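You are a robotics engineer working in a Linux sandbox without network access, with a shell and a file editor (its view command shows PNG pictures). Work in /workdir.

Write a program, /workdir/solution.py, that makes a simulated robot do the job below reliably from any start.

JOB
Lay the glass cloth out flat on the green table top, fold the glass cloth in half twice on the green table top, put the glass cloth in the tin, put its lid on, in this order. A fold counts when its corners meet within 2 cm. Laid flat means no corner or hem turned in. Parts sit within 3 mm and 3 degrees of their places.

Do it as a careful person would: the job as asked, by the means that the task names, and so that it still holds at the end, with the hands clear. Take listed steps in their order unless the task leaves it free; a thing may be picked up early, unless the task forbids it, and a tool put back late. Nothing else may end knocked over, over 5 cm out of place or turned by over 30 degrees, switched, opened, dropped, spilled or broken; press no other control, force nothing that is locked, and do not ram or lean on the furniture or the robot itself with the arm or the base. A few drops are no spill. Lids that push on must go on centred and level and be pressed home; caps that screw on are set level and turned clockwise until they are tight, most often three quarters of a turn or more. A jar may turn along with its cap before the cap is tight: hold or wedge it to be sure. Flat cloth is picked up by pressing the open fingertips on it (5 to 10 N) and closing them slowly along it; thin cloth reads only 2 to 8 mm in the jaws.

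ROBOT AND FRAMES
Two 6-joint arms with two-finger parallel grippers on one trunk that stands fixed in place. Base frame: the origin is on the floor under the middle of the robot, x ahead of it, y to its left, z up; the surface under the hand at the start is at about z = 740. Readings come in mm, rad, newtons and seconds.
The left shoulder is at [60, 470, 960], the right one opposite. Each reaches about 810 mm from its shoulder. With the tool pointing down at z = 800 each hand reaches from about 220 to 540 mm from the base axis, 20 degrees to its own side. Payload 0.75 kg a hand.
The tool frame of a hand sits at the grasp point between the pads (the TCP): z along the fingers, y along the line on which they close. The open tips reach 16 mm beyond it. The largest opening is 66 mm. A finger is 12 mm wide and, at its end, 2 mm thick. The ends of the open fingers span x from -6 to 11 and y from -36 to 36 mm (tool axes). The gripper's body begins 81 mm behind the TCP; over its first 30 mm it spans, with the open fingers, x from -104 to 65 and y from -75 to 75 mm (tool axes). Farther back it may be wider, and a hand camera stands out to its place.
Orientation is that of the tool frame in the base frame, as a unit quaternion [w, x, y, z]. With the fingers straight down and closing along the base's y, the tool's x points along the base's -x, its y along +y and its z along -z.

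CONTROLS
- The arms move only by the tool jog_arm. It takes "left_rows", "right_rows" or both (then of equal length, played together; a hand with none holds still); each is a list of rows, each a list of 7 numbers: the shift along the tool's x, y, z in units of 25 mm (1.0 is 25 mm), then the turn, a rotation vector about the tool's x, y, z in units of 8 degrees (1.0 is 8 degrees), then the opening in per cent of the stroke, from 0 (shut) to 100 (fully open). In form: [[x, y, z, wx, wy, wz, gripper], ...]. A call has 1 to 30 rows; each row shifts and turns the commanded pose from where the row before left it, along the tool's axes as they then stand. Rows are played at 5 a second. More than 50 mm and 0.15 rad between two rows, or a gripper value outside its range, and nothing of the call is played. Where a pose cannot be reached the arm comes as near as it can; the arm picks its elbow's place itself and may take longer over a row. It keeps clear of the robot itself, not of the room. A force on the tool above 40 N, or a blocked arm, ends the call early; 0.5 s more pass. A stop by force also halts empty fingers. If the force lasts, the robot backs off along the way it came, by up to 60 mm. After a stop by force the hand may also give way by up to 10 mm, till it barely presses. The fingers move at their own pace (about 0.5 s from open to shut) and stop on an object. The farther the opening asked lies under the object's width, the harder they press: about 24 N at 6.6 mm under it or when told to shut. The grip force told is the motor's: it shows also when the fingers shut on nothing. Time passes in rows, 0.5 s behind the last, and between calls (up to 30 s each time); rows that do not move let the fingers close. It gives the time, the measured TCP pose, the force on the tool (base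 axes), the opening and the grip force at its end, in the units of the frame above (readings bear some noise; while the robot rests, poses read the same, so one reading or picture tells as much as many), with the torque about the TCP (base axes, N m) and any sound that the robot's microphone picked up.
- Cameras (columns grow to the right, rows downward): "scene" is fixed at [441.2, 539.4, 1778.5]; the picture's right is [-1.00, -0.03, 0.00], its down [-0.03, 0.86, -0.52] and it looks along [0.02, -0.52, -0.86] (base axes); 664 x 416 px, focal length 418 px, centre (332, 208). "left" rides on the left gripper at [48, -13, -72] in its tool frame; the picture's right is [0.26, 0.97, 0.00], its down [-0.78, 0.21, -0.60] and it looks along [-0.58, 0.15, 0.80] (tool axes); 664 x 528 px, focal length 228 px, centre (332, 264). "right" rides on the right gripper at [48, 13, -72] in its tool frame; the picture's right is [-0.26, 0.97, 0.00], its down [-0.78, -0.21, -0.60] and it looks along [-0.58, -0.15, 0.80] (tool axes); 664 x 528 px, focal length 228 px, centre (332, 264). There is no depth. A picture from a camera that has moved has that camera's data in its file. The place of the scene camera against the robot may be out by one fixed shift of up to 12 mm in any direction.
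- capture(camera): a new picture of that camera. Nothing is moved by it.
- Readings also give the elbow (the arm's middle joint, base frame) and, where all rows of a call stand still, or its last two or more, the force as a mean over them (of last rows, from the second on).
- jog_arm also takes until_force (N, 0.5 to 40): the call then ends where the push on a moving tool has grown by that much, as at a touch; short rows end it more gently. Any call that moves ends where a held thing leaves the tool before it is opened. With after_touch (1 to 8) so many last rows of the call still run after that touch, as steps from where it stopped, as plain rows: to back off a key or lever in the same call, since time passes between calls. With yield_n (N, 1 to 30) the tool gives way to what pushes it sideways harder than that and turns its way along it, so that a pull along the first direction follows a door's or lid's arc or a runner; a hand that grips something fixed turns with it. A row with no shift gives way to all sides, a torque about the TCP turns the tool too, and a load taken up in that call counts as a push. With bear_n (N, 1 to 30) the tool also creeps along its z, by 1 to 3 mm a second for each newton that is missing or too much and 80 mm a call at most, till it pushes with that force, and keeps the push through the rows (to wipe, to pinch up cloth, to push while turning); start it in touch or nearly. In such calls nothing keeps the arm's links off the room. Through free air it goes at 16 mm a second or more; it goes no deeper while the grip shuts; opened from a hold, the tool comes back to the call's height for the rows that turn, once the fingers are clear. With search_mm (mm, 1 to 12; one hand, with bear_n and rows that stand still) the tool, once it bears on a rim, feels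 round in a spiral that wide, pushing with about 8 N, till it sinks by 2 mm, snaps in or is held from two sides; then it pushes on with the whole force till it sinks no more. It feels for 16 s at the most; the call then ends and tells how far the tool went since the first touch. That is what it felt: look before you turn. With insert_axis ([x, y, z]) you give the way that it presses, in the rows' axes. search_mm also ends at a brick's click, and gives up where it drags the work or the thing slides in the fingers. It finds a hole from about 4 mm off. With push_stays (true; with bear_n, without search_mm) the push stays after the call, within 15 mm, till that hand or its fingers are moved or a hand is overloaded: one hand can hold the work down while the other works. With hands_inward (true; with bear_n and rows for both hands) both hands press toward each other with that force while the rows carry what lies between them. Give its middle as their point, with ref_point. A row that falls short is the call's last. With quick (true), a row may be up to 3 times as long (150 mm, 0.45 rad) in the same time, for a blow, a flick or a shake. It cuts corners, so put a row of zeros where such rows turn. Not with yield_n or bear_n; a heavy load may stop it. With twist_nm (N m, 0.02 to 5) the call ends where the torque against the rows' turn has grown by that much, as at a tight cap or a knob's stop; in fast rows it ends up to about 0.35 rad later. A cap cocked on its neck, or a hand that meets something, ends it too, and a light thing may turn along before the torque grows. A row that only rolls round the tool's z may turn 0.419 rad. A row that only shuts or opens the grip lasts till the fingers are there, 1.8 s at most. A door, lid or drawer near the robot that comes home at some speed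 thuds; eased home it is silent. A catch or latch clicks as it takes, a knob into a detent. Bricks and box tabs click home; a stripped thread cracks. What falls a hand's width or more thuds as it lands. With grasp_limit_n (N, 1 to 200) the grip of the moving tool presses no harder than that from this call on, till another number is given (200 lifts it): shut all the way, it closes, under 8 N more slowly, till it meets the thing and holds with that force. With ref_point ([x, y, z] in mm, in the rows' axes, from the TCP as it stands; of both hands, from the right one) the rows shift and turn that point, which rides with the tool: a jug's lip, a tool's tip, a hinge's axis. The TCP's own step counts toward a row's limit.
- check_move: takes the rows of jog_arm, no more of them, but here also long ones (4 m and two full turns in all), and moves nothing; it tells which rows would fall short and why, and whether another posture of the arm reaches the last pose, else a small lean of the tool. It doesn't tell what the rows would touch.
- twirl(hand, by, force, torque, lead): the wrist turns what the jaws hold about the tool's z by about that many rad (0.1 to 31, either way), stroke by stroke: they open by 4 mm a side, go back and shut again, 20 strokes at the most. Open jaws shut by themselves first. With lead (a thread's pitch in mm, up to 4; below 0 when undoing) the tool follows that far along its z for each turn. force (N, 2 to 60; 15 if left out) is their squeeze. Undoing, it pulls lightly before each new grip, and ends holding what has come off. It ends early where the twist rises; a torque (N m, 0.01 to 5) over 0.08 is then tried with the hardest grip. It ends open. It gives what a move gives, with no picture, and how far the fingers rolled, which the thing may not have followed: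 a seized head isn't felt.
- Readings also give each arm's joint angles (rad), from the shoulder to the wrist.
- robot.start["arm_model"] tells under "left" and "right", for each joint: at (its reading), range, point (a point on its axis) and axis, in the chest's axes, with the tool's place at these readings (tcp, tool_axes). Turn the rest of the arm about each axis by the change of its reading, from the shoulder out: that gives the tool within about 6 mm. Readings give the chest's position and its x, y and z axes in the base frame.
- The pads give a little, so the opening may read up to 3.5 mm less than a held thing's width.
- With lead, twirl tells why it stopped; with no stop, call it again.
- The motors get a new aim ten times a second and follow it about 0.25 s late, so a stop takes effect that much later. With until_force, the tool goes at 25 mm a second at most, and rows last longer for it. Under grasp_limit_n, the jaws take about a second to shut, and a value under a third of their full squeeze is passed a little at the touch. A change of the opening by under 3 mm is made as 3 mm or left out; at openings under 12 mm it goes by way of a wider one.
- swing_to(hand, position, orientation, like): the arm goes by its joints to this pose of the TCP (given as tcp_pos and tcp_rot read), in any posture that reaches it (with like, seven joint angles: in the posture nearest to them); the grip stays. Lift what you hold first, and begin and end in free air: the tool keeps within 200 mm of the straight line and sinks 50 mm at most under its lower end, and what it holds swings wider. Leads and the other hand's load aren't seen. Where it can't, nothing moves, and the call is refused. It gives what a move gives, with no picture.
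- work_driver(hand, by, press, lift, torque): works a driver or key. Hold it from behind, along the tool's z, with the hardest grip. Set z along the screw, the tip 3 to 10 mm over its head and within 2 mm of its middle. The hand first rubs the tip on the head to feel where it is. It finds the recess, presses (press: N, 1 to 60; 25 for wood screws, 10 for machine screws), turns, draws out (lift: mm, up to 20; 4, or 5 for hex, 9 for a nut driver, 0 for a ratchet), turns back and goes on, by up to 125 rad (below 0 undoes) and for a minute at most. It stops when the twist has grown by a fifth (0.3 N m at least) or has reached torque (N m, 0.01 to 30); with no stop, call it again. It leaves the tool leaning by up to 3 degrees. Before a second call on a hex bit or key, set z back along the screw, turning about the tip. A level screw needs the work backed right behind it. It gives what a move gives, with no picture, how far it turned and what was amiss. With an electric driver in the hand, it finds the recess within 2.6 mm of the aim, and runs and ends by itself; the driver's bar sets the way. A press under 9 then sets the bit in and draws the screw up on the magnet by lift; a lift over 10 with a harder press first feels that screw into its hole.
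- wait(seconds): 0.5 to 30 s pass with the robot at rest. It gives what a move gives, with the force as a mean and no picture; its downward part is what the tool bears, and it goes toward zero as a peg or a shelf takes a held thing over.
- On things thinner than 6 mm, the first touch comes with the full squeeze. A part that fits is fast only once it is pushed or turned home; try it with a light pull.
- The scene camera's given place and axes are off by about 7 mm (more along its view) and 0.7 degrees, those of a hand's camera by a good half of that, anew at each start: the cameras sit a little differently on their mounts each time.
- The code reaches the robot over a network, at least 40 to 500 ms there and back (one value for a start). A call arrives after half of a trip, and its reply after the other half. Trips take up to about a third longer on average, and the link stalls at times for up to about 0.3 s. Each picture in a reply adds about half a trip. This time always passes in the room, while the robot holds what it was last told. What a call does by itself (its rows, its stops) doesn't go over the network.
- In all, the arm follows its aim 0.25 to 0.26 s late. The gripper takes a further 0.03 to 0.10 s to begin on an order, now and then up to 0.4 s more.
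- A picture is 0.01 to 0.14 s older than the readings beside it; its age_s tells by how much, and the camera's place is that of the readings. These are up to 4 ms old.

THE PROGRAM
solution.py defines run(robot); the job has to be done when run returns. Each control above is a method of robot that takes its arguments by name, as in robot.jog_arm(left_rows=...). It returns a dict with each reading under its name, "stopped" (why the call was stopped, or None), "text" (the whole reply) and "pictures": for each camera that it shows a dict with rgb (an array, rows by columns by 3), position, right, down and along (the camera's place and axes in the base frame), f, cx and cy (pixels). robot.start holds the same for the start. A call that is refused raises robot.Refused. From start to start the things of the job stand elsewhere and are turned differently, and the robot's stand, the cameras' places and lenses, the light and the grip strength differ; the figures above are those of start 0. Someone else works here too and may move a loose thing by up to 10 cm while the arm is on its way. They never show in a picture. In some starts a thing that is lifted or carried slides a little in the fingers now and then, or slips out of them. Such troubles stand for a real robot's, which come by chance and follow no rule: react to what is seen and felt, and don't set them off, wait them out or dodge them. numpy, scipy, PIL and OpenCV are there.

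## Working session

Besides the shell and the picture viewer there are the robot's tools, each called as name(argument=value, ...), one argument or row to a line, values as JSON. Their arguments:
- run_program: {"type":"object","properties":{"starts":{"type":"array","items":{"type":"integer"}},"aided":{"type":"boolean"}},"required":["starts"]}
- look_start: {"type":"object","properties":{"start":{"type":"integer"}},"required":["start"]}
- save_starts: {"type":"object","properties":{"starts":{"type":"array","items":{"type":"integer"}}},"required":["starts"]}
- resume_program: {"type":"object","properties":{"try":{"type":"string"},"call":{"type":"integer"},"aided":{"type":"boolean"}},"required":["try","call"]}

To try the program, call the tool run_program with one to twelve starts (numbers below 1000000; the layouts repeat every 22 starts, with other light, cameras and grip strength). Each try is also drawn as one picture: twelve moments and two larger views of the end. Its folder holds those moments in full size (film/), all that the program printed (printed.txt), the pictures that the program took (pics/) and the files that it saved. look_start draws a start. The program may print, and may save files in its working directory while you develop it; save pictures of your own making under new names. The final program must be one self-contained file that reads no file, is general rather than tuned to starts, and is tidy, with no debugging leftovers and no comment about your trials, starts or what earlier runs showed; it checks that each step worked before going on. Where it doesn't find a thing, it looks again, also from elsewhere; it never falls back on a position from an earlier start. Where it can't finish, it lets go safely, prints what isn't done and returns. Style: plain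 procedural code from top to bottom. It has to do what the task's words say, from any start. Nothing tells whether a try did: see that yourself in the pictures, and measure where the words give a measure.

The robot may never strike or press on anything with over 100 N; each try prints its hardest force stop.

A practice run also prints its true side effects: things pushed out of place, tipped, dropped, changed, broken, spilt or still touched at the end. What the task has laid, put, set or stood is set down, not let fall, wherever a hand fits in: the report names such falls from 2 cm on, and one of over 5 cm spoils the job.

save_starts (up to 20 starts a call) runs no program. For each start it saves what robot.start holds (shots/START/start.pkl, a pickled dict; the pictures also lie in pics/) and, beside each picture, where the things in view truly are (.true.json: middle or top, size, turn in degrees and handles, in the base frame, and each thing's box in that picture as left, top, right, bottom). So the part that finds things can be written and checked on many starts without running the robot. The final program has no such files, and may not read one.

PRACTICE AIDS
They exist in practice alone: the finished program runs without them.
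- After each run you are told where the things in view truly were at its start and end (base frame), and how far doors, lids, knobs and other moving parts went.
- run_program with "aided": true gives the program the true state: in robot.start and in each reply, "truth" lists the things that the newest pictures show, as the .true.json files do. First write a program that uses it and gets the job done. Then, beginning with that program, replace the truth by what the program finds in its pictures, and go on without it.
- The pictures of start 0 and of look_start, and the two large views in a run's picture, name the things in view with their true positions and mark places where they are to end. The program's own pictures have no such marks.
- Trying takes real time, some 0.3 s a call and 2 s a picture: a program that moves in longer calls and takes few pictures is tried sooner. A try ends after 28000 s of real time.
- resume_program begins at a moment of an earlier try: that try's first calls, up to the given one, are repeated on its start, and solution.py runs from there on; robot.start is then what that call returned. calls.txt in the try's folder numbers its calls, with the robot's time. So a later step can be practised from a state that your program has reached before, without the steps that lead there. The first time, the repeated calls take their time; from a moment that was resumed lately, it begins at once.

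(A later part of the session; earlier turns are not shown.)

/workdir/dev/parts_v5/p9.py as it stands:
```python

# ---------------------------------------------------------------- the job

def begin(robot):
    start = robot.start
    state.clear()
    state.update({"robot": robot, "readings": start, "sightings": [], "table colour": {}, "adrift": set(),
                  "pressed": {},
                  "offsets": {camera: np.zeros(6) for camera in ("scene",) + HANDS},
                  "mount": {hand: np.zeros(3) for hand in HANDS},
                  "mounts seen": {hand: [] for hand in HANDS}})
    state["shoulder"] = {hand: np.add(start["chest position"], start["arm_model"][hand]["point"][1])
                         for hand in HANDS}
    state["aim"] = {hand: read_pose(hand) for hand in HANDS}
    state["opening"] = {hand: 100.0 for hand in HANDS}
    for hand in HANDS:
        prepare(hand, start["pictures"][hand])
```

```bash
cd /workdir; sed -n 365,401p dev/parts/p1.py; sed -n 1,148p dev/parts/p5.py
```

```text
    poses, total = {hand: aim_of(hand) for hand in HANDS}, 0.0
    for goals in stages:
        paths = {hand: route(hand, poses[hand], goals[hand], height) for hand in goals}
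        for leg in range(3):
            ends = dict(poses, **{hand: paths[hand][leg][:2] for hand in goals})
            for share in np.linspace(0.125, 1, 8):
                balls = []
                for hand in HANDS:
                    (tip, axes), end = poses[hand], ends[hand][0]
                    turn = cv2.Rodrigues(share * turn_between(hand, poses[hand], ends[hand]))[0]
                    balls.append(arm_balls(hand, tip + share * (end - tip), axes @ turn))
                total += max(14 - gap_between(*balls), 0)
            poses = ends
    return total


def travel(goals, height=880.0):
    """Go to poses (tip, axes, opening), one hand after the other if they would meet."""
    choices = [[goals]]
    for hand in goals:
        other = OTHER[hand]
        in_turn = [{hand: goals[hand]}] + ([{other: goals[other]}] if other in goals else [])
        choices += [in_turn, [{other: parking(other)}] + in_turn]
    if crowding(choices[0], height) > 0:
        choices.sort(key=lambda stages: crowding(stages, height) + 3 * len(stages))
        note("crowded", [(len(s), crowding(s, height)) for s in choices])  #D
    for stage in choices[0]:
        if not any(follow({hand: route(hand, aim_of(hand), goal, height + extra)
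                           for hand, goal in stage.items()}) for extra in (0, 30)):
            return False
        for hand in state["adrift"] & set(stage):
            regain_aim(hand)
    return True


def park(hands):
    return travel({hand: parking(hand) for hand in hands}, height=920.0)

# ---------------------------------------------------------------- handling the cloth

NEAR_HEM = 258.0
CARRYING_ANGLES = np.mgrid[-120:121:10, -40:81:5, -40:41:10].reshape(3, -1)
CARRYING_AXES = tool_axes(*CARRYING_ANGLES)
PINCH_BY_LAYERS = {1: (44.0, 3.0), 2: (52.0, 5.0), 4: (56.0, 3.0)}


def survey(centre=None):
    """Look at the whole cloth with both hands; returns its plan."""
    for attempt in range(4):
        if centre is None:
            if attempt:
                park(HANDS)
            view = table_view([snap("scene")], state["top"].mean(axis=0), 510, 3.0)
            if view["outline"] is None or view["area"] < 0.08 * CLOTH ** 2:
                continue
            centre = view["centre"]
        travel({hand: viewpoint(hand, at(centre + [0, SIDE[hand] * 125], TABLE), 370,
                                heading=-SIDE[hand] * 90, low=15) for hand in HANDS})
        view = table_view([snap(camera) for camera in HANDS + ("scene",)], centre, 330, 1.5)
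        true_cloth("survey")  #D
        if view["outline"] is None or view["area"] < 0.12 * CLOTH ** 2:
            centre = None
        elif np.linalg.norm(view["centre"] - centre) > 70 and attempt < 3:
            centre = view["centre"]
        else:
            return view
    raise Unfinished("the cloth is nowhere to be seen")


def corner_spot(corner, layers=1, facing=False, care=1.0):
    """How to pinch a corner: how wide the fingers are open and how far inside its edges they stand.

    Facing it, the hand has its camera on the corner's side. Care weighs a good posture against the other hand's.
    """
    opening, margin = PINCH_BY_LAYERS[layers]
    return dict(corner, layers=layers, facing=facing, care=care, opening=opening, margin=margin)


def pinch_place(spot, axes=None):
    """The place between the fingertips, which close across the corner's diagonal unless axes are given."""
    closing = direction(spot["inward"] + 90 if axes is None else bearing(axes[:, 1]))
    edges = np.array([direction(spot["inward"] + turn) for turn in (-45, 45)])
    return spot["place"] + (spot["margin"] + np.maximum(spot["opening"] / 2 * np.abs(edges @ closing), 10)) @ edges


def plan_pinch(spots):
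    """The tool axes with which the hands can pinch their spots together and their cost, or None."""
    turn, tilt = (grid.ravel() for grid in np.meshgrid(np.arange(-180, 180, 5), np.arange(-20, 41, 4)))
    tips, ways = {}, {}
    for hand, spot in spots.items():
        tips[hand] = at(pinch_place(spot), TABLE)
        heading = spot["inward"] + turn
        costs = (tilt ** 2 / 30 + 0.3 * np.abs(tilt) + np.abs(wrapped(turn, 360 if spot["facing"] else 180))
                 + 0.15 * np.maximum(np.abs(wrapped(heading - azimuth(hand, tips[hand]))) - 75, 0))
        ways[hand] = postures(hand, tips[hand], tool_axes(heading, tilt), spot["care"] * costs, 12)
    return keep_apart(tips, ways)


def over(spot, axes):
    return at(pinch_place(spot, axes), TABLE + 75) - at(axes[:, 2], 0) * 60, axes, STROKE


def corner_below(hand, spot):
    """Find the corner of a spot again from close by. Returns the spot as seen, or None."""
    view = table_view([snap(hand)], spot["place"], 110, 0.7)
    costs = [(np.linalg.norm(c["place"] - spot["place"]) + 0.3 * c["angles"][:2].mean()
              + 0.3 * abs(wrapped(c["inward"] - spot["inward"])), k, c)
             for k, c in enumerate(corners_of(view, widest=160))
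             if np.linalg.norm(c["place"] - spot["place"]) < 40
             and abs(wrapped(c["inward"] - spot["inward"])) < 60]
    draw("hover" + hand[0], view, [spot["place"]], [(c["place"], c["place"] + 20 * direction(c["inward"])) for _, _, c in sorted(costs)[:1]])  #D
    note("corner", hand, spot["place"], costs and min(costs)[2])  #D
    if costs:
        return dict(spot, place=min(costs)[2]["place"])
    return edge_below(hand, spot, view)


def edge_below(hand, spot, view=None):
    """Find the edge at a spot again from close by. Returns the spot as seen, or None."""
    view = view or table_view([snap(hand)], spot["place"], 110, 0.7)
    if view["outline"] is None or not view["seen"].any():
        return None
    edge = view["outline"][view["seen"]]
    nearest = edge[np.argmin(np.linalg.norm(edge - spot["place"], axis=1))]
    draw("edge" + hand[0], view, [spot["place"], nearest])  #D
    note("edge", hand, spot["place"], nearest)  #D
    inward = direction(spot["inward"])
    if np.linalg.norm(nearest - spot["place"]) < 18:
        return dict(spot, place=spot["place"] + (nearest - spot["place"]) @ inward * inward)
    return None


def tip_in(shot):
    """Where over the table the fingertips were when their camera took that picture."""
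    return corrected(shot["camera"], shot["tcp"], shot["tool"])[0][:2]


def holds_cloth(hand):
    return 0.35 < grip_width(hand) < 14


def upward_force(hand):
    return state["readings"].get(hand + "_mean force", state["readings"][hand + "_force"])[2]


def press(places, floor=TABLE):
    """Lower the fingertips from just over a floor until they push on it.

    An arm gives way both up and outward, so its aim sinks and draws in alike.
    """
    free = {hand: upward_force(hand) for hand in places}
    out = {hand: place - state["shoulder"][hand][:2] for hand, place in places.items()}
    spring = {hand: (np.linalg.norm(out[hand]) / 430) ** 2 for hand in places}
    depths = {hand: 5 * spring[hand] - 1 for hand in places}
    for _ in range(4):
        move({hand: (at(places[hand] - 0.6 * (depths[hand] + 2) * unit(out[hand]), floor - depths[hand]), None, None)
              for hand in places}, speed=50, rest=3)
        weak = [hand for hand in places if upward_force(hand) - free[hand] < 5]
        note("pressed", {hand: (pose_of(hand)[0] - at(place, TABLE), upward_force(hand) - free[hand]) for hand, place in places.items()})  #D
        if not weak:
            break
        depths.update({hand: depths[hand] + 2 + 2 * spring[hand] for hand in weak})


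def close_slowly(spots):
    """Close the fingers a little with each row, so that the cloth rises between them.

    A stop on the way takes the push off, so the hands press again before they shut.
    """
    tips = {hand: aim_of(hand)[0] for hand in spots}
    for _ in range(3):
        count = max(int(max(grip_width(hand) for hand in spots) - 12) // 4, 1)
        if follow({hand: [(tips[hand] - 1.2 * share * UP, None, 13 + (1 - share) * max(grip_width(hand) - 13, 0))
                          for share in np.linspace(0, 1, count + 1)[1:]] for hand in spots}):
            break
    set_grip(spots, 0)


def pinch(spots, axes):
    """Press the open fingertips on the cloth and close them.

    A first descent shows how far the arms trail; the second comes the same way and allows for it.
    """
    def descend(places, **options):
        follow({hand: [(at(place + 9 * direction(azimuth(hand, place) + 90), TABLE + 42),
```

```bash
cd /workdir; cat dev/parts/p6.py dev/parts/p9.py dev/dbg.py
```

```text
# ---------------------------------------------------------------- folding


def plan_lays():
    """For each fold: where the cloth hangs, the bearing it is dragged toward and how far on its free end lands.

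    The first lies askew, so that both hands get at one end of the strip; the second
    lies by the tin, so that the right hand gets at the closed corner.
    """
    edge = beside_tin()
    first = (np.array([355.0, -112.0]), 45.0, 52.0) if edge < -230 else (np.array([319.0, edge + 312]), -33.0, 52.0)
    return first, (np.array([250.0, max(edge + 190, -80.0)]), -15.0, 80.0)


def centre_of(lay):
    origin, angle, landing = lay
    return origin + (landing + CLOTH / 4) * direction(angle)


def ways_out(hand, angle):
    """The directions in which the hand's corner points when the cloth runs from it toward that bearing."""
    return np.array([direction(angle + 180), direction(angle + SIDE[hand] * 90)])


def corner_near(shots, expected, ways):
    """The place of the cloth's corner that points along both ways, or None if it is not in view."""
    view = table_view(shots, expected, 100, 0.7)
    if view["outline"] is None or view["seen"].sum() < 15:
        return None
    edge = view["outline"][view["seen"]] @ ways.T
    corner = np.percentile(edge[distance(edge, edge[np.argmax(edge @ [1.4, 1])]) < 30], 92, axis=0)
    beside = ((corner + [[6, -4], [-4, 6]]) @ ways - view["origin"]) / view["cell"]
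    cols, rows = np.clip(beside, 0, len(view["known"]) - 1).astype(int).T
    draw("near", view, [corner @ ways])  #D
    return corner @ ways if view["known"][rows, cols].all() else None


def overhang(hand, spot, angle):
    """How far a pinched corner lies beyond the fingertips, along each of its ways out."""
    shot, ways = state["pressed"][hand], ways_out(hand, angle)
    corner = corner_near([shot], tip_in(shot) + [20, 20] @ ways, ways)
    usual = np.full(2, distance(pinch_place(spot), spot["place"]) / np.sqrt(2))
    return usual if corner is None else np.clip(ways @ (corner - tip_in(shot)), usual - 14, usual + 14)


def lay_double(lay, span, held_by, shares):
    """Drag half of the hanging cloth out and bring the held corners back onto the free ones.

    If the free end comes to lie askew, the cloth is lifted again and the hands allow for it.
    Shares tell how much each hand's corner counts. Returns whether the cloth was held to the end.
    """
    origin, angle, landing = lay
    frame, sides = np.array([direction(angle), direction(angle + 90)]), np.array([1.0, -1.0])
    abreast_by, drop = sides * span / 2, CLOTH - held_by[:, 0]

    def stations(*steps):
        return [{hand: at(origin + place @ frame, TABLE + z) for hand, place, z in zip(HANDS, places, heights)}
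                for places, heights in steps]

    def hanging(ahead, above):
        return np.c_[[ahead] * 2, abreast_by], drop + above + sides * slant / 2

    def free_corners(expected):
        shots = [snap(hand) for hand in HANDS]
        found = [corner_near(shots, origin + place @ frame, ways_out(hand, angle))
                 for hand, place in zip(HANDS, expected)]
        off = [frame @ (corner - origin) - place for corner, place in zip(found, expected) if corner is not None]
        note("free", [c is not None and frame @ (c - origin) for c in found], [c is not None and c for c in found])  #D
        return expected + (np.array(off) if off else 0), len(off) == 2

    def returning(ends, short, z):
        return ends + short * np.c_[[1, 1], (abreast_by - ends[:, 1]) / 130], z * (drop - 152) / 174

    def ends_for(corners):
        aside = shares @ (corners[:, 1] - sides * held_by[:, 1] - abreast_by)
        return np.c_[corners[:, 0] + held_by[:, 0] + 3, aside + abreast_by]

    slant, expected = 0.0, np.c_[[landing] * 2, abreast_by + sides * (held_by[:, 1] + 8)]
    for attempt in range(3):
        if not (carry(stations(hanging(30, 65), hanging(0, 45)), 220)
                and carry(stations(hanging(7, 28), hanging(landing + 52, -42), hanging(landing + 162, -152)), 200)):
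            return False
        corners, sure = free_corners(expected)
        aside, (skew, stretch) = (corners - expected)[:, 1].mean(), sides @ (corners - expected)
        true_cloth("out", True); note("OUT", attempt, sure, "aside", aside, "skew", skew, "stretch", stretch)  #D
        if attempt == 2 or sure and abs(aside) < 20 and abs(skew) < 10 + span / 20 and abs(stretch) < 18:
            break
        slant -= 0.9 * aside * span / drop.mean()
        carry(stations(hanging(170, -90), hanging(90, 0)), 200)
    ends = ends_for(corners)
    if not carry(stations(*(returning(ends, *step) for step in ((108, 170), (64, 126), (26, 74)))), 150):
        return False
    lag = np.array([frame @ (pose_of(hand)[0] - aim_of(hand)[0])[:2] for hand in HANDS])
    ends = ends_for(free_corners(corners)[0])
    true_cloth("mid", True)  #D
    held = carry(stations(returning(ends - lag, 9, 40), (ends - lag, [17, 17])), 110)
    note("END", "lag", lag, "miss", np.array([frame @ (pose_of(hand)[0][:2] - origin) for hand in HANDS]) - ends); true_cloth("end", True)  #D
    return held


def fold(corners, lay, doubled=None):
    """Hang the cloth by its two near corners and lay it double.

    The hand named by doubled has two loose corners to pinch. Returns about where the cloth lies then, or None.
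    """
    spots = {hand: corner_spot(corner, 1 + (hand == doubled), True, 1 + (hand == doubled))
             for hand, corner in zip(HANDS, corners)}
    if not take(spots):
        return None
    origin, angle, _ = lay
    lie = bearing(corners[0]["place"] - corners[1]["place"]) - 90
    held_by = np.array([overhang(hand, spots[hand], lie) for hand in HANDS])
    span, middle = hands_apart() - 1, (pose_of("left")[0][:2] + pose_of("right")[0][:2]) / 2
    note("HELD", held_by, "span", span, "side", corners[0]["side"]); true_cloth("taken", True); [snap(hand) for hand in HANDS]  #D
    lifting = []
    for share, z in ((0, 60), (0.1, 200), (0.3, 330), (0.65, 390)):
        centre = middle + share * (origin + 30 * direction(angle) - middle) + (1 - share) * z / 4 * direction(lie)
        run = direction(lie + 90 + share * wrapped(angle - lie))
        lifting.append({hand: at(centre + SIDE[hand] * (span - 6) / 2 * run, TABLE + z) for hand in HANDS})
    shares = np.array([0.5 if not doubled else 0.75 if hand == doubled else 0.25 for hand in HANDS])
    if not (carry(lifting, 180) and lay_double(lay, span, held_by, shares)):
        return set_down()
    let_go(HANDS, TABLE + (6 if doubled else 3))
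    true_cloth("free", True); [snap(hand) for hand in HANDS]  #D
    return centre_of(lay)


def folded_corners(view, angle, length):
    """The corners of the cloth if it is half as wide as when flat and that long, else None.

    It is such a rectangle only if its layers lie on each other.
    """
    corners = rectangle(view, angle)
    note("folded?", corners and [np.array([c[k] for c in corners]) for k in ("side", "missing", "bend")])  #D
    if corners and all(abs(corner["side"] - side - 5) < 18 and corner["missing"] < 24
                       for corner, side in zip(corners, (CLOTH / 2, length) * 2)):
        return corners
    return None


def can_fold(corners, layers):
    return bool(plan_pinch({hand: corner_spot(corner, layers, True) for hand, corner in zip(HANDS, corners)}))


# ---------------------------------------------------------------- the job

STEPS = ("laying the cloth flat", "folding it twice", "putting it in the tin", "putting the lid on")
ROUNDS = 18


def begin(robot):
    start = robot.start
    state.clear()
    state.update({"robot": robot, "readings": start, "sightings": [], "table colour": {}, "adrift": set(),
                  "pressed": {}, "failed": [], "hung": 0, "pulls": 0, "done": 0,
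                  "offsets": {camera: np.zeros(6) for camera in ("scene",) + HANDS},
                  "mount": {hand: np.zeros(3) for hand in HANDS},
                  "mounts seen": {hand: [] for hand in HANDS}})
    state["shoulder"] = {hand: np.add(start["chest position"], start["arm_model"][hand]["point"][1])
                         for hand in HANDS}
    state["aim"] = {hand: read_pose(hand) for hand in HANDS}
    state["opening"] = {hand: 100.0 for hand in HANDS}
    for hand in HANDS:
        prepare(hand, start["pictures"][hand])



def lay_fold_and_stow():
    """Look at the cloth and do what comes next for it, until it lies folded in the tin."""
    generator = np.random.default_rng(0)
    centre, folds, spreads = None, 0, 0
    first, second = plan_lays()
    hems_right = first[1] > 0
    for _ in range(ROUNDS):
        view = survey(centre)
        note("ROUND", folds, spreads, "area", view["area"] / CLOTH ** 2); draw("round", view); pairs("NOW"); dump_state("r%d" % _); out_of_time()  #D
        pad = folds == 2 and folded_corners(view, second[1], CLOTH / 2)
        strip = folds > 0 and folded_corners(view, first[1] + (-90 if hems_right else 90), CLOTH)
        centre = None
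        if pad:
            state["done"], closed = 2, pad[3 if hems_right else 2]
            if not plan_pinch({"right": corner_spot(closed, 4)}):
                slide(view["centre"], centre_of(second) - view["centre"])
            elif lay_in_tin(closed) and lies_in_tin():
                return
        elif strip and not can_fold(strip, 2):
            slide(view["centre"], centre_of(first) - view["centre"])
        elif strip:
            centre, folds = fold(strip, second, doubled="right" if hems_right else "left"), 2
        elif lies_flat(view, max(spreads - 3, 0)) and can_fold(rectangle(view, 0), 1):
            centre, folds, state["done"] = fold(rectangle(view, 0), first), 1, 1
        else:
            centre = spread(view, lambda: generator.normal(0, 0.7 * spreads))
            folds, spreads, state["done"] = 0, spreads + 1, 0
    raise Unfinished("the cloth does not come to lie as it should")


def let_go_safely():
    """Lower what the hands still hold until it rests, and open them."""
    for hand in HANDS:
        if state["opening"][hand] == 0:
            rest = KNOB_TOP - 22 if holds_knob(hand) else TABLE + 10
            move({hand: (at(aim_of(hand)[0], rest), None, None)}, speed=100, until_force=20)
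            set_grip([hand], STROKE)
            move({hand: (aim_of(hand)[0] + 80 * UP, None, None)})


def run(robot):
    begin(robot)
    try:
        make_room()
        lay_fold_and_stow()
        state["done"] = 3
        put_lid_on()
    except (Unfinished, robot.Refused) as trouble:
        print("Not done: %s (%s)." % (", ".join(STEPS[state["done"]:]), trouble))
        note("UNFINISHED", trouble)  #D
        let_go_safely()
    park(HANDS)
    pairs("FINAL"); true_thing("tin"); true_thing("tin lid")  #D

# ---- debugging only
import pickle as _pk, time as _tm, os as _os
_D={'caps':[],'t0':_tm.time(),'truth':{},'log':None}
def _fmt(x):
    if isinstance(x,np.ndarray): return '['+' '.join(_fmt(v) for v in x)+']'
    if isinstance(x,(float,np.floating)): return '%.1f'%x if abs(x)>=3 else '%.2f'%x
    if isinstance(x,(list,tuple)): return '('+' '.join(_fmt(v) for v in x)+')'
    if isinstance(x,dict): return ' '.join('%s=%s'%(k,_fmt(v)) for k,v in x.items())
    return str(x)
def note(*a):
    if _D['log'] is None: _D['log']=open(_os.environ.get('DLOG','log.txt'),'a')
    _D['log'].write('%5.1f '%state.get('readings',{}).get('time',0)+' '.join(_fmt(x) for x in a)+'\n'); _D['log'].flush()
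def posture(R):
    h,r,t=Rotation.from_matrix(R@np.diag([-1.,1,-1])).as_euler('ZXY',degrees=True); return 'hd %.0f tl %.0f ro %.0f'%(h,-t,r)
def trace(hands):
    r=state['readings']; _D['calls']=_D.get('calls',0)+1
    for h in hands:
        p,R=pose_of(h); a=aim_of(h)[0]
        note('  .',h[0],p,'lag',p-a,posture(R),'F',np.array(r[h+'_force']),'g',r[h+'_grip_width'],'w%.0f'%(_tm.time()-_D['t0']))
def record(camera,reply):
    for t in reply.get('truth') or []:
        if 'centre' in t: _D['truth'][t['name']]=t
    _D['caps'].append(dict(cam=camera,truth=reply.get('truth'),read={k:v for k,v in state['readings'].items() if k not in('pictures','text','truth','arm_model')},pic={k:v for k,v in reply['pictures'][camera].items() if k!='rgb'},
       cal=dict(offsets={k:v.copy() for k,v in state['offsets'].items()},mount=dict(state['mount']),tin=state.get('tin'),top=state.get('top'))))
    _pk.dump(_D['caps'],open('caps.pkl','wb'))
def true_cloth(tag,fresh=False):
    if fresh: record('scene',state['robot'].capture(camera='scene'))
    c=_D['truth'].get('glass cloth')
    if c: note('TRUE',tag,'open',c['lies_open'],'top',c['top_z'],np.array(c['own_corners']).astype(int).tolist())
    return c and np.array(c['own_corners'])
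def true_thing(name):
    t=_D['truth'].get(name)
    if t: note('TRUE',name,t['centre'],t['yaw'],'tilt',t['tilt'])
def draw(tag,view,marks=(),lines=()):
    im=view['rgb'].copy(); im[~view['known']]//=2
    def px(p): return tuple(int(round(v)) for v in ((np.array(p[:2])-view['origin'])/view['cell']))
    if view.get('outline') is not None:
        for p in view['outline']: 
            u=px(p)
            if 0<=u[1]<im.shape[0] and 0<=u[0]<im.shape[1]: im[u[1],u[0]]=(255,255,0)
    for m in marks: cv2.circle(im,px(m),3,(255,0,255),1)
    for a,b in lines: cv2.line(im,px(a),px(b),(0,0,255),1)
    c=_D['truth'].get('glass cloth')
    im=cv2.resize(im,(330,330),interpolation=cv2.INTER_AREA if im.shape[0]>330 else cv2.INTER_LINEAR); k=330/view['rgb'].shape[0]
    im=np.ascontiguousarray(im.transpose(1,0,2)[::-1,::-1])
    if c:
        for i,p in enumerate(c['own_corners']):
            u=px(p); u=(int(330-u[1]*k),int(330-u[0]*k)); cv2.drawMarker(im,u,(0,0,0),cv2.MARKER_CROSS,7); cv2.putText(im,str(i),(u[0]+3,u[1]-3),0,.4,(0,0,0))
    _D['n']=_D.get('n',0)+1
    cv2.imwrite('%s%03d_%s.png'%(_os.environ.get('DPRE','d'),_D['n'],tag),im[...,::-1])
def dump_state(tag):
    d={k:v for k,v in state.items() if k not in('robot','sightings','readings','pressed')}
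    d['sightings']=[dict(s,views=[({k:v for k,v in sh.items() if k not in('rgb','smooth','green','blue','white')},e) for sh,e in s['views']]) for s in state['sightings']]
    _pk.dump(d,open('state_%s.pkl'%tag,'wb')); note('STATE',tag)
def start_no():
    return int(_os.getcwd().split('start')[-1].split('_')[0])
def resume(robot,path):
    state.clear(); state.update(_pk.load(open(path,'rb'))); state.update(robot=robot,readings=robot.start,adrift=set(HANDS),pressed={})
    if not state.get('sightings'): state['sightings']=[]; globals()['calibrate']=lambda:None
    state['aim']={h:read_pose(h) for h in HANDS}
    state['opening']={h:(0. if grip_width(h)<14 else min(100.,grip_width(h)/.65)) for h in HANDS}
def variant(name):
    for k in range(999):
        try: _os.makedirs('/workdir/cnt/%s_%d'%(name,k)); note('VARIANT',k); return k
        except FileExistsError: pass
def closeup(tag,hand,place,half=70):
    draw(tag,table_view([snap(hand)],np.array(place[:2],float),half,0.5))
def pairs(tag):
    c=true_cloth(tag,True); d=sorted(round(float(np.linalg.norm(c[i]-c[j]))) for i in range(4) for j in range(i))
    note('PAIRS',tag,d[:2] if d[2]>100 and d[1]<100 else d)
_D['limit']=1e9
def out_of_time():
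    if state['readings']['time']>_D['limit']: raise Unfinished('debug time limit')
```

```bash
cd /workdir; for s in 2 13 0; do echo "=== $s"; grep -E "ROUND|PAIRS|HELD|OUT|END|folded\?|SLIP|LOST|closed|EMPTY" runs/029_start$s/log.txt | cut -c1-220; done
```

```text
=== 2
 30.5 ROUND 0 0 area 0.30
 30.5 PAIRS NOW (128 131 169 175 193 261)
 56.3 closed right=([-1.73 -2.94 2.85] 4.2 0.00)
 68.0 ROUND 0 1 area 0.46
 68.0 PAIRS NOW (136 169 201 237 274 352)
 88.2 closed left=([-0.71 -1.19 3.3] 2.20 0.00) right=([7.0 -0.14 8.1] 2.20 50.0)
112.5 ROUND 0 2 area 0.82
112.5 PAIRS NOW (207 246 295 297 318 405)
137.7 closed left=([1.21 -2.46 3.9] 4.9 -40.0) right=([-0.64 -1.47 5.7] 2.70 0.00)
164.2 ROUND 0 3 area 1.04
164.2 PAIRS NOW (343 345 351 353 492 493)
189.2 closed left=([0.00 -1.55 0.55] 3.1 0.00) right=([-1.39 0.59 3.4] 3.1 0.00)
191.2 LOST stopped in row 3 (left hand): the held thing left the tool; the commanded pose is now the measured one ((left [295.7 134.7 764.5] [299.0 132.6 768.0]) (right [301.5 -183.3 762.0] [305.2 -178.1 767.1])) (left j
191.2 EMPTY (left)
211.9 closed left=([0.18 -4.9 0.25] 2.80 0.00)
213.2 HELD [[22.7 32.6] [18.7 18.3]] span 286.0 side 359.5
223.2 OUT 0 False aside -23.5 skew 0.00 stretch 0.00
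232.0 OUT 1 False aside -5.7 skew 0.00 stretch 0.00
240.5 OUT 2 False aside -0.10 skew 0.00 stretch 0.00
247.8 END lag [[1.54 -1.81] [2.33 2.96]] miss [[0.84 -1.12] [-3.3 4.3]]
259.7 ROUND 1 3 area 0.53
259.7 PAIRS NOW (8 21)
259.7 folded? ([179.5 349.7 178.8 357.2] [8.1 2.01 1.97 0.94] [0.63 1.16 0.67 4.9])
278.5 LOST stopped in row 9 (right hand): the held thing left the tool; the commanded pose is now the measured one ((left [361.4 129.9 756.4] [362.7 138.9 745.8]) (right [297.5 52.1 756.0] [294.0 41.8 742.0])) (left join
282.2 closed left=([1.94 -14.3 5.4] 3.1 -0.00) right=([6.4 6.1 4.9] 3.5 -5.0)
283.5 HELD [[24.0 27.2] [26.5 23.6]] span 104.5 side 179.5
293.0 OUT 0 False aside 0.00 skew 0.00 stretch 0.00
301.4 OUT 1 False aside -86.8 skew 0.00 stretch 0.00
309.7 OUT 2 False aside 0.00 skew 0.00 stretch 0.00
317.5 END lag [[3.3 1.47] [-2.69 1.82]] miss [[-0.93 -1.57] [-3.7 10.8]]
328.9 ROUND 2 3 area 0.21
328.9 PAIRS NOW (12 29 29 157 160 185)
328.9 folded? None
328.9 folded? None
344.9 LOST stopped in row 8 (left hand): the held thing left the tool; the commanded pose is now the measured one ((left [343.8 -81.8 755.1] [334.8 -84.1 743.6]) (right [381.0 -206.2 757.8] [377.8 -210.7 748.1])) (left j
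352.9 closed left=([6.5 -4.7 0.52] 3.6 0.00) right=([5.4 3.4 4.7] 6.3 5.0)
380.8 ROUND 0 4 area 0.20
380.8 PAIRS NOW (5 21 22 168 168 189)
404.2 closed left=([-1.91 -5.3 0.51] 3.5 5.0) right=([2.60 14.2 4.3] 7.0 0.00)
429.2 ROUND 0 5 area 0.26
429.2 PAIRS NOW (14 17 21 204 205 206)
452.8 closed left=([-3.4 -5.6 0.57] 4.1 0.00) right=([15.3 10.7 6.3] 6.9 20.0)
478.1 ROUND 0 6 area 0.27
478.1 PAIRS NOW (10 30 38 236 236 238)
498.3 LOST stopped in row 7 (right hand): the held thing left the tool; the commanded pose is now the measured one ((left [267.1 51.2 754.6] [267.2 58.2 748.6]) (right [277.6 -82.1 755.5] [269.5 -88.3 743.9])) (left join
506.0 closed left=([0.00 -8.1 0.23] 3.6 0.00) right=([14.4 11.6 6.3] 10.5 30.0)
547.8 ROUND 0 7 area 0.72
547.8 PAIRS NOW (173 179 261 290 314 467)
571.6 closed left=([0.61 -3.1 0.66] 2.90 0.00) right=([0.28 0.72 1.74] 0.00 0.00)
573.4 EMPTY (right)
587.0 closed right=([1.08 0.91 1.94] 0.00 0.00)
588.2 EMPTY (right)
602.0 closed right=([-0.09 1.05 2.04] 0.00 0.00)
611.6 ROUND 0 8 area 0.74
611.6 PAIRS NOW (171 178 285 301 313 475)
639.3 closed left=([2.18 -2.31 1.54] 4.1 0.00) right=([6.1 5.7 7.7] 3.8 0.00)
662.3 ROUND 0 9 area 0.95
662.3 PAIRS NOW (282 295 340 349 401 485)
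667.0 PAIRS FINAL (282 295 340 349 401 485)
=== 13
 34.3 ROUND 0 0 area 0.23
 34.3 PAIRS NOW (78 138 143 144 186 210)
 55.0 closed left=([-1.27 -5.8 6.0] 3.4 0.00)
 71.9 ROUND 0 1 area 0.27
 71.9 PAIRS NOW (117 135 165 196 234 237)
 91.9 closed left=([-2.31 -0.58 4.0] 3.0 10.0) right=([7.5 -0.51 4.3] 8.8 0.00)
115.1 ROUND 0 2 area 0.92
115.1 PAIRS NOW (265 312 323 350 415 468)
135.8 closed left=([-2.78 -2.64 3.8] 3.4 0.00) right=([3.1 -3.6 1.85] 3.4 0.00)
156.3 ROUND 0 3 area 0.97
156.3 PAIRS NOW (312 341 349 355 463 495)
176.7 closed left=([3.6 -2.77 5.0] 3.4 -35.0) right=([-1.09 -0.25 2.73] 3.5 0.00)
178.4 LOST stopped in row 3 (left hand): the held thing left the tool; the commanded pose is now the measured one ((left [582.9 102.5 767.5] [582.9 103.4 770.1]) (right [575.8 -211.2 763.7] [579.1 -209.7 768.7])) (left j
178.4 EMPTY (left)
180.8 LOST None ((left [589.6 88.2 808.3] [587.3 81.3 768.9])) (left hand out of reach, approached as far as the arm can: row 2 (row 2: joint 2 at its end (1 is at the shoulder); short by 5.0 mm and 0.0 rad) left joints 
181.8 LOST None ((left [589.4 87.2 804.9] [585.1 74.3 768.9])) (left hand out of reach, approached as far as the arm can: row 1 (row 1: joint 2 at its end (1 is at the shoulder); short by 8.0 mm and 0.017 rad) left joint
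183.2 LOST None ((left [586.7 89.2 776.1] [579.3 78.9 745.1])) (left hand out of reach, approached as far as the arm can: row 4 (row 4: joint 2 at its end (1 is at the shoulder); short by 9.0 mm and 0.0 rad) left joints 
184.3 LOST None ((left [579.2 82.9 761.5] [576.2 81.3 738.3])) (left hand out of reach, approached as far as the arm can: row 3 (row 3: joint 2 at its end (1 is at the shoulder); short by 10.0 mm and 0.0 rad) left joints
195.1 closed left=([-2.85 0.70 5.5] 6.6 -35.0)
197.0 LOST None ((left [575.5 77.6 762.2] [584.9 74.4 769.8])) (left hand out of reach, approached as far as the arm can: row 4 (row 4: joint 2 at its end (1 is at the shoulder); short by 10.0 mm and 0.0 rad) left joints
219.2 ROUND 0 4 area 1.01
219.2 PAIRS NOW (339 344 345 353 482 495)
231.5 LOST stopped in row 8 (right hand): the held thing left the tool; the commanded pose is now the measured one ((left [308.2 130.1 759.0] [309.3 139.1 750.6]) (right [316.6 -176.6 759.8] [315.7 -182.1 753.1])) (left 
238.3 closed left=([-0.26 -12.2 3.7] 3.4 0.00) right=([3.4 4.6 2.33] 3.8 0.00)
262.6 ROUND 0 5 area 1.02
262.6 PAIRS NOW (341 349 352 355 490 498)
280.2 closed left=([0.03 -5.1 3.4] 4.8 0.00) right=([3.7 2.75 2.00] 5.0 0.00)
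281.7 HELD [[16.1 16.0] [12.5 13.9]] span 308.6 side 340.5
289.8 OUT 0 False aside 0.00 skew 0.00 stretch 0.00
296.1 OUT 1 False aside 0.00 skew 0.00 stretch 0.00
302.5 OUT 2 False aside 0.00 skew 0.00 stretch 0.00
307.8 END lag [[2.41 -2.01] [-0.20 3.5]] miss [[2.01 1.20] [-3.9 6.1]]
315.5 ROUND 1 5 area 0.53
315.5 PAIRS NOW (10 28)
315.5 folded? ([174.2 355.9 182.0 361.3] [7.8 1.60 6.3 7.5] [0.96 2.96 0.86 4.4])
335.0 closed left=([1.08 -12.1 8.4] 11.4 0.00) right=([1.27 7.3 3.1] 5.6 0.00)
336.3 HELD [[19.4 27.9] [23.2 24.1]] span 110.3 side 174.2
344.2 OUT 0 False aside 0.00 skew 0.00 stretch 0.00
351.0 OUT 1 False aside 0.00 skew 0.00 stretch 0.00
357.7 OUT 2 False aside 0.00 skew 0.00 stretch 0.00
363.9 END lag [[1.11 4.8] [-3.8 -2.21]] miss [[-5.4 -5.0] [1.02 2.71]]
373.2 ROUND 2 5 area 0.29
373.2 PAIRS NOW (65 148 185 204 220 271)
373.2 folded? ([230.4 282.8 87.7 193.9] [-10.7 41.8 4.1 -0.43] [13.0 14.9 1.09 18.3])
373.2 folded? ([230.4 282.8 87.7 193.9] [-10.7 41.8 4.1 -0.43] [13.0 14.9 1.09 18.3])
392.5 closed right=([0.61 6.7 2.89] 7.8 0.00)
403.6 ROUND 0 6 area 0.29
403.6 PAIRS NOW (55 130 176 186 221 269)
420.5 closed right=([2.57 4.6 3.9] 6.1 0.00)
432.5 ROUND 0 7 area 0.29
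432.5 PAIRS NOW (70 132 163 165 233 275)
455.1 closed left=([1.28 -11.3 8.3] 8.3 -20.0) right=([-3.1 7.1 4.1] 3.2 0.00)
491.1 ROUND 0 8 area 0.34
491.1 PAIRS NOW (77 133 195 261 305 315)
504.7 LOST stopped in row 7 (right hand): the held thing left the tool; the commanded pose is now the measured one ((left [265.6 130.1 757.8] [275.1 138.8 751.0]) (right [277.2 -205.1 758.0] [278.4 -204.8 753.7])) (left 
511.5 closed left=([-8.4 -5.3 2.03] 5.0 0.00) right=([-0.61 0.69 0.77] 3.5 0.00)
543.0 ROUND 0 9 area 0.35
543.0 PAIRS NOW (89 134 213 293 319 368)
556.6 LOST stopped in row 6 (left hand): the held thing left the tool; the commanded pose is now the measured one ((left [271.3 129.7 759.8] [261.9 132.2 751.0])) (left joints allow a turn about the tool's z of: [2.443, 
563.4 closed left=([6.7 -2.67 4.3] 7.8 0.00)
576.0 ROUND 0 10 area 0.35
576.0 PAIRS NOW (90 132 213 292 319 366)
589.3 LOST stopped in row 8 (right hand): the held thing left the tool; the commanded pose is now the measured one ((left [454.8 92.9 759.1] [448.8 96.9 747.0]) (right [228.6 -71.8 760.3] [227.4 -72.4 752.0])) (left join
596.6 closed left=([2.18 -5.8 3.9] 3.4 0.00) right=([3.6 -2.98 3.0] 2.90 -20.0)
621.3 ROUND 0 11 area 0.88
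621.3 PAIRS NOW (229 268 305 305 338 440)
624.7 PAIRS FINAL (229 268 305 305 338 440)
=== 0
 25.0 ROUND 0 0 area 0.24
 25.0 PAIRS NOW (93 127 134 144 191 247)
 41.3 closed right=([4.3 0.62 3.5] 2.30 0.00)
 53.7 ROUND 0 1 area 0.31
 53.7 PAIRS NOW (139 163 171 210 239 245)
 73.3 closed left=([-2.06 3.2 3.4] 2.30 -0.00) right=([5.9 5.7 4.3] 3.0 5.0)
100.2 ROUND 0 2 area 0.97
100.2 PAIRS NOW (312 336 338 344 461 480)
119.6 closed left=([-0.88 -6.2 5.5] 4.9 -50.0) right=([-2.59 0.18 2.28] 3.0 0.00)
141.4 ROUND 0 3 area 0.99
141.4 PAIRS NOW (329 333 347 355 477 487)
159.5 closed left=([-2.97 -2.90 2.67] 9.9 0.00) right=([-1.81 2.33 2.09] 3.4 0.00)
182.0 ROUND 0 4 area 1.02
182.0 PAIRS NOW (340 343 345 348 482 491)
200.7 closed left=([-3.0 -1.65 3.0] 4.6 0.00) right=([-0.90 2.34 2.40] 4.6 0.00)
202.3 HELD [[18.6 18.5] [20.4 20.9]] span 308.2 side 348.7
210.1 OUT 0 False aside 6.3 skew 0.00 stretch 0.00
216.3 OUT 1 False aside -0.35 skew 0.00 stretch 0.00
222.4 OUT 2 False aside 6.2 skew 0.00 stretch 0.00
226.6 END lag [[1.30 -2.75] [4.9 2.58]] miss [[0.47 2.17] [-0.11 6.7]]
233.8 ROUND 1 4 area 0.44
233.8 PAIRS NOW (8 17)
233.8 folded? ([141.6 360.0 152.5 344.5] [4.6 4.1 6.4 0.17] [4.9 2.87 1.28 13.1])
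255.7 closed left=([-2.79 -1.94 3.6] 4.2 0.00) right=([3.1 6.2 7.7] 5.3 0.00)
280.2 ROUND 0 5 area 0.49
280.2 PAIRS NOW (196 213 218 265 289 374)
300.5 closed left=([-0.01 -6.0 6.0] 11.4 40.0) right=([-1.73 -1.06 3.4] 4.2 0.00)
325.5 ROUND 0 6 area 1.00
325.5 PAIRS NOW (268 291 334 350 375 488)
346.0 closed left=([-0.55 -6.1 5.7] 4.9 -55.0) right=([-2.41 -1.10 2.36] 3.8 0.00)
366.9 ROUND 0 7 area 1.01
366.9 PAIRS NOW (324 332 346 349 458 496)
385.5 closed left=([-2.39 -2.40 2.81] 4.2 0.00) right=([-1.39 1.09 2.19] 3.8 0.00)
407.8 ROUND 0 8 area 1.03
407.8 PAIRS NOW (338 346 349 352 481 498)
425.7 closed left=([-0.57 -0.22 2.63] 4.9 0.00) right=([-0.01 1.08 2.07] 3.0 0.00)
426.9 HELD [[16.9 17.2] [22.0 22.5]] span 305.9 side 345.6
435.3 OUT 0 False aside 9.0 skew 0.00 stretch 0.00
441.5 OUT 1 False aside 0.00 skew 0.00 stretch 0.00
447.4 OUT 2 False aside 0.00 skew 0.00 stretch 0.00
452.1 END lag [[1.87 -1.24] [3.3 4.4]] miss [[2.88 1.34] [-2.78 5.4]]
459.3 ROUND 1 8 area 0.52
459.3 PAIRS NOW (8 22)
459.3 folded? ([164.0 345.9 187.9 364.1] [4.7 0.69 3.5 8.4] [2.65 4.9 1.08 3.3])
473.8 LOST stopped in row 9 (right hand): the held thing left the tool; the commanded pose is now the measured one ((left [366.2 124.1 763.6] [369.8 134.4 750.8]) (right [298.9 36.0 760.7] [290.4 28.2 747.6])) (left join
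480.6 closed left=([-1.28 -11.2 6.5] 5.3 0.00) right=([0.62 1.08 4.3] 3.4 0.00)
481.6 HELD [[19.6 24.9] [28.5 26.5]] span 110.7 side 164.0
489.2 OUT 0 False aside -56.4 skew 0.00 stretch -0.00
495.5 OUT 1 False aside -28.8 skew 0.00 stretch 0.00
501.8 OUT 2 False aside -11.3 skew 0.00 stretch 0.00
506.2 END lag [[2.85 -1.39] [1.02 1.66]] miss [[-3.9 2.81] [0.94 3.4]]
514.7 ROUND 2 8 area 0.25
514.7 PAIRS NOW (22 41 42 99 124 137)
514.7 folded? ([135.1 193.2 207.6 176.6] [4.1 -0.79 25.3 8.8] [1.08 13.4 2.27 3.6])
514.7 folded? ([135.1 193.2 207.6 176.6] [4.1 -0.79 25.3 8.8] [1.08 13.4 2.27 3.6])
529.9 closed left=([-2.61 -12.8 4.4] 8.4 0.00)
541.5 ROUND 0 9 area 0.25
541.5 PAIRS NOW (19 35 38 108 129 138)
559.5 closed right=([2.61 1.33 4.5] 9.5 0.00)
569.5 ROUND 0 10 area 0.26
569.5 PAIRS NOW (27 84)
584.2 LOST stopped in row 7 (right hand): the held thing left the tool; the commanded pose is now the measured one ((left [290.7 -22.9 759.6] [286.3 -14.4 745.3]) (right [340.8 -128.7 757.3] [343.6 -133.1 750.4])) (left 
590.9 closed left=([2.78 -10.6 6.2] 3.0 -20.0) right=([0.72 -0.89 1.19] 1.90 0.00)
626.8 ROUND 0 11 area 0.41
626.8 PAIRS NOW (18 325 328 337 343 427)
629.4 PAIRS FINAL (18 325 328 337 343 427)
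```

```bash
cd /workdir; for s in 1 3 6 7 10; do echo "=== $s"; grep -E "PAIRS|HELD|OUT|END|folded\?|SLIP|LOST" runs/029_start$s/log.txt | awk '/HELD/{p=1} p' | cut -c1-200 | head -24; done; cat dev/rounds.py dev/cp.py
```

```text
=== 1
244.8 HELD [[16.7 15.7] [25.2 19.5]] span 307.7 side 348.4
254.1 OUT 0 False aside 14.3 skew 0.00 stretch 0.00
261.6 OUT 1 False aside 5.9 skew 0.00 stretch 0.00
268.8 OUT 2 False aside 0.00 skew 0.00 stretch 0.00
274.8 END lag [[0.01 -4.1] [0.61 2.61]] miss [[0.41 -0.72] [2.67 4.5]]
283.0 PAIRS NOW (26 31)
283.0 folded? ([160.6 348.9 185.6 349.8] [3.2 9.2 5.8 6.1] [10.1 4.3 1.44 3.7])
307.5 HELD [[25.1 30.4] [37.4 19.6]] span 108.3 side 160.6
316.0 OUT 0 False aside -57.0 skew 0.00 stretch 0.00
322.9 OUT 1 False aside -63.1 skew 0.00 stretch 0.00
330.1 OUT 2 False aside 0.00 skew 0.00 stretch 0.00
336.0 END lag [[-0.56 -1.26] [4.3 3.2]] miss [[1.76 1.45] [1.51 3.5]]
344.1 PAIRS NOW (27 193 204 212 213 232)
344.1 folded? ([279.0 161.0 220.4 221.7] [29.7 -0.22 6.7 7.9] [17.4 0.85 3.5 2.55])
344.1 folded? ([279.0 161.0 220.4 221.7] [29.7 -0.22 6.7 7.9] [17.4 0.85 3.5 2.55])
401.6 PAIRS NOW (41 183 219 256 260 285)
443.4 PAIRS NOW (276 308 341 348 447 449)
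497.3 PAIRS NOW (326 341 348 354 479 489)
521.0 HELD [[18.2 17.7] [18.3 18.2]] span 314.0 side 359.2
529.9 OUT 0 False aside 7.9 skew 0.00 stretch 0.00
537.5 OUT 1 False aside -14.8 skew 0.00 stretch 0.00
545.2 OUT 2 False aside 8.3 skew 0.00 stretch 0.00
551.1 END lag [[3.7 -4.1] [7.2 3.5]] miss [[-1.29 -2.30] [-4.1 4.2]]
559.3 PAIRS NOW (9 13)
=== 3
203.8 HELD [[16.5 16.0] [17.3 16.4]] span 307.5 side 351.2
211.9 OUT 0 False aside 9.8 skew 0.00 stretch 0.00
218.3 OUT 1 False aside 0.00 skew 0.00 stretch 0.00
224.6 OUT 2 False aside 0.00 skew 0.00 stretch 0.00
229.6 END lag [[2.41 -3.2] [2.58 4.2]] miss [[0.84 -2.64] [-2.05 3.5]]
238.5 PAIRS NOW (9 23)
238.5 folded? ([164.9 342.9 163.5 351.6] [3.7 0.69 0.79 3.3] [0.94 2.95 0.74 1.39])
253.6 LOST stopped in row 9 (left hand): the held thing left the tool; the commanded pose is now the measured one ((left [391.6 136.7 761.9] [391.4 145.4 747.8]) (right [306.6 66.3 761.8] [304.1 59.5 
261.5 HELD [[22.3 21.6] [20.4 29.0]] span 106.7 side 164.9
269.3 OUT 0 False aside -70.9 skew 0.00 stretch 0.00
275.7 OUT 1 False aside 0.00 skew 0.00 stretch 0.00
282.1 OUT 2 False aside 0.00 skew 0.00 stretch 0.00
287.2 END lag [[5.0 2.85] [1.36 2.07]] miss [[2.28 -0.42] [1.30 1.65]]
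295.7 PAIRS NOW (9 13 22 82 90 103)
295.7 folded? ([150.2 222.6 203.7 169.9] [4.2 6.6 39.1 4.4] [4.9 26.5 3.9 1.93])
295.7 folded? ([150.2 222.6 203.7 169.9] [4.2 6.6 39.1 4.4] [4.9 26.5 3.9 1.93])
321.8 PAIRS NOW (8 42 44 59 95 100)
357.7 PAIRS NOW (18 27 43 75 92 117)
412.2 PAIRS NOW (26 115 174 178 287 293)
432.2 LOST stopped in row 4 (right hand): the force on the tool passed its limit at 40 N (the readings are from after the stop); the commanded pose is now the measured one ((left [285.8 146.2 757.8] [
434.1 LOST stopped in row 3 (right hand): the held thing left the tool; the commanded pose is now the measured one ((left [286.1 145.3 757.3] [281.7 153.6 749.9]) (right [299.1 -119.9 759.8] [302.0 -1
466.8 PAIRS NOW (40 138 159 173 292 329)
509.3 PAIRS NOW (48 120 151 198 293 336)
552.8 PAIRS NOW (21 152 155 205 319 332)
=== 6
178.5 HELD [[17.0 19.6] [21.4 18.9]] span 309.0 side 357.3
186.9 OUT 0 False aside -18.0 skew 0.00 stretch 0.00
193.8 OUT 1 False aside -9.5 skew 0.00 stretch 0.00
200.3 OUT 2 True aside -3.1 skew 33.1 stretch -10.4
205.5 END lag [[-0.33 -2.42] [5.5 4.5]] miss [[0.95 -4.0] [-3.1 0.00]]
213.0 PAIRS NOW (18 19)
213.0 folded? ([147.8 349.8 169.6 357.0] [1.62 1.85 1.91 7.8] [1.22 1.89 1.73 3.5])
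248.2 PAIRS NOW (11 14)
285.1 PAIRS NOW (6 14)
334.1 PAIRS NOW (15 58)
368.4 PAIRS NOW (16 67)
399.1 PAIRS NOW (16 61)
440.2 PAIRS NOW (52 106 151 213 291 343)
484.5 PAIRS NOW (333 338 347 352 480 489)
527.3 PAIRS NOW (290 320 347 350 453 469)
576.7 PAIRS NOW (309 328 343 354 470 475)
620.9 PAIRS NOW (302 320 343 354 460 474)
624.1 PAIRS FINAL (302 320 343 354 460 474)
=== 7
412.6 HELD [[17.5 18.5] [18.1 15.5]] span 313.8 side 357.2
422.6 OUT 0 False aside -15.1 skew 0.00 stretch 0.00
431.7 OUT 1 False aside -3.7 skew 0.00 stretch 0.00
440.3 OUT 2 False aside 2.14 skew 0.00 stretch 0.00
448.3 END lag [[-0.16 -4.7] [2.08 2.11]] miss [[0.14 -2.74] [2.10 2.70]]
460.9 PAIRS NOW (7 20)
460.9 folded? ([170.0 361.1 174.6 347.5] [0.85 6.5 6.1 4.1] [1.11 5.9 1.43 1.38])
479.1 LOST stopped in row 6 (left hand): the held thing left the tool; the commanded pose is now the measured one ((left [306.1 -25.3 760.6] [300.6 -18.8 747.1]) (right [388.8 -102.3 759.3] [392.6 -11
488.6 HELD [[30.5 21.6] [17.0 26.6]] span 108.5 side 170.0
499.6 OUT 0 False aside -35.4 skew 0.00 stretch 0.00
508.4 OUT 1 True aside -9.0 skew 13.7 stretch 38.4
517.3 OUT 2 False aside 14.3 skew 0.00 stretch 0.00
525.8 END lag [[-2.70 -4.1] [1.27 0.86]] miss [[-0.37 -5.9] [2.56 2.05]]
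538.5 PAIRS NOW (17 21 37 42 46 52)
538.5 folded? ([197.3 188.0 168.4 178.8] [3.2 27.7 13.2 11.5] [11.9 3.1 6.8 1.74])
538.5 folded? ([188.0 168.4 178.8 197.3] [27.7 13.2 11.5 3.2] [3.1 6.8 1.74 11.9])
588.0 PAIRS NOW (22 97)
607.1 LOST stopped in row 7 (right hand): the held thing left the tool; the commanded pose is now the measured one ((right [298.4 -27.5 759.9] [296.3 -34.4 749.6])) (right joints allow a turn about th
627.2 PAIRS NOW (46 92)
632.0 PAIRS FINAL (46 92)
=== 10
526.6 HELD [[18.2 18.6] [18.2 16.6]] span 305.7 side 354.9
535.6 OUT 0 False aside -8.7 skew 0.00 stretch 0.00
542.9 OUT 1 False aside 1.12 skew 0.00 stretch 0.00
550.2 OUT 2 False aside -0.91 skew 0.00 stretch 0.00
555.8 END lag [[-0.58 2.01] [-2.94 3.9]] miss [[4.6 2.36] [-1.61 2.49]]
564.4 PAIRS NOW (5 21)
564.4 folded? ([165.9 344.0 163.1 366.7] [6.0 2.30 -2.41 5.9] [2.52 2.36 0.90 5.1])
580.0 LOST stopped in row 9 (right hand): the held thing left the tool; the commanded pose is now the measured one ((left [372.0 140.2 757.0] [375.2 148.4 745.9]) (right [310.0 54.9 760.0] [309.8 52.3
588.7 HELD [[22.6 17.5] [24.5 26.2]] span 104.3 side 165.9
597.2 OUT 0 False aside 31.2 skew 0.00 stretch 0.00
604.3 OUT 1 False aside 37.2 skew 0.00 stretch 0.00
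611.5 OUT 2 False aside 24.8 skew 0.00 stretch 0.00
617.8 END lag [[4.0 2.19] [0.56 -1.40]] miss [[-3.4 -3.2] [-0.39 -0.82]]
627.2 PAIRS NOW (64 124 129 169 175 223)
631.1 PAIRS FINAL (64 124 129 169 175 223)
import sys,glob,cv2,numpy as np
run,out,sc,n=sys.argv[1],sys.argv[2],float(sys.argv[3]),int(sys.argv[4]); rows=[]
for s in sys.argv[5:]:
    s,*k=s.split(':'); k=int(k[0]) if k else 0
    ims=[]
    fs=sorted(glob.glob('/workdir/runs/%s_start%s/d*.png'%(run,s)))
    pick=[]
    for i,f in enumerate(fs):
        if f.endswith('_round.png'): pick.append(fs[i+1] if i+1<len(fs) and fs[i+1].endswith('survey.png') else f)
    for j,f in list(enumerate(pick))[k:k+n]:
        im=cv2.resize(cv2.imread(f)[35:295,35:295],None,fx=sc,fy=sc,interpolation=cv2.INTER_AREA); cv2.putText(im,'%s:%d'%(s,j),(2,12),0,.42,(0,255,255),1); ims.append(im)
    ims+= [ims[0]*0]*(n-len(ims)); rows.append(np.hstack(ims))
cv2.imwrite('/workdir/view/%s.png'%out,np.vstack(rows))
# cp.py out cols scale run:start:time+cam[:...]  first picture of that camera at or after the time
import sys; sys.path.insert(0,'/workdir/dev')
import dl,cv2,numpy as np
ims=[]; sc=float(sys.argv[3])
for a in sys.argv[4:]:
    run,s,*ts=a.split(':'); caps=dl.load('/workdir/runs/%s_start%s'%(run,s))
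    for t in ts:
        h={'l':'left','r':'right','s':'scene'}[t[-1]]
        c=[c for c in caps if c['cam']==h and c['read']['time']>=float(t[:-1])-.06][0]; im=c['pic']['rgb']
        im=cv2.resize(im[30:300,200:540],(664,528),interpolation=cv2.INTER_CUBIC) if h=='scene' else im
        im=cv2.resize(im,None,fx=sc,fy=sc,interpolation=cv2.INTER_AREA)
        cv2.putText(im,'%s %.0f%s'%(s,c['read']['time'],h[0]),(2,12),0,.45,(255,255,0),1); ims.append(im)
dl.grid(ims,int(sys.argv[2]),sys.argv[1])
```

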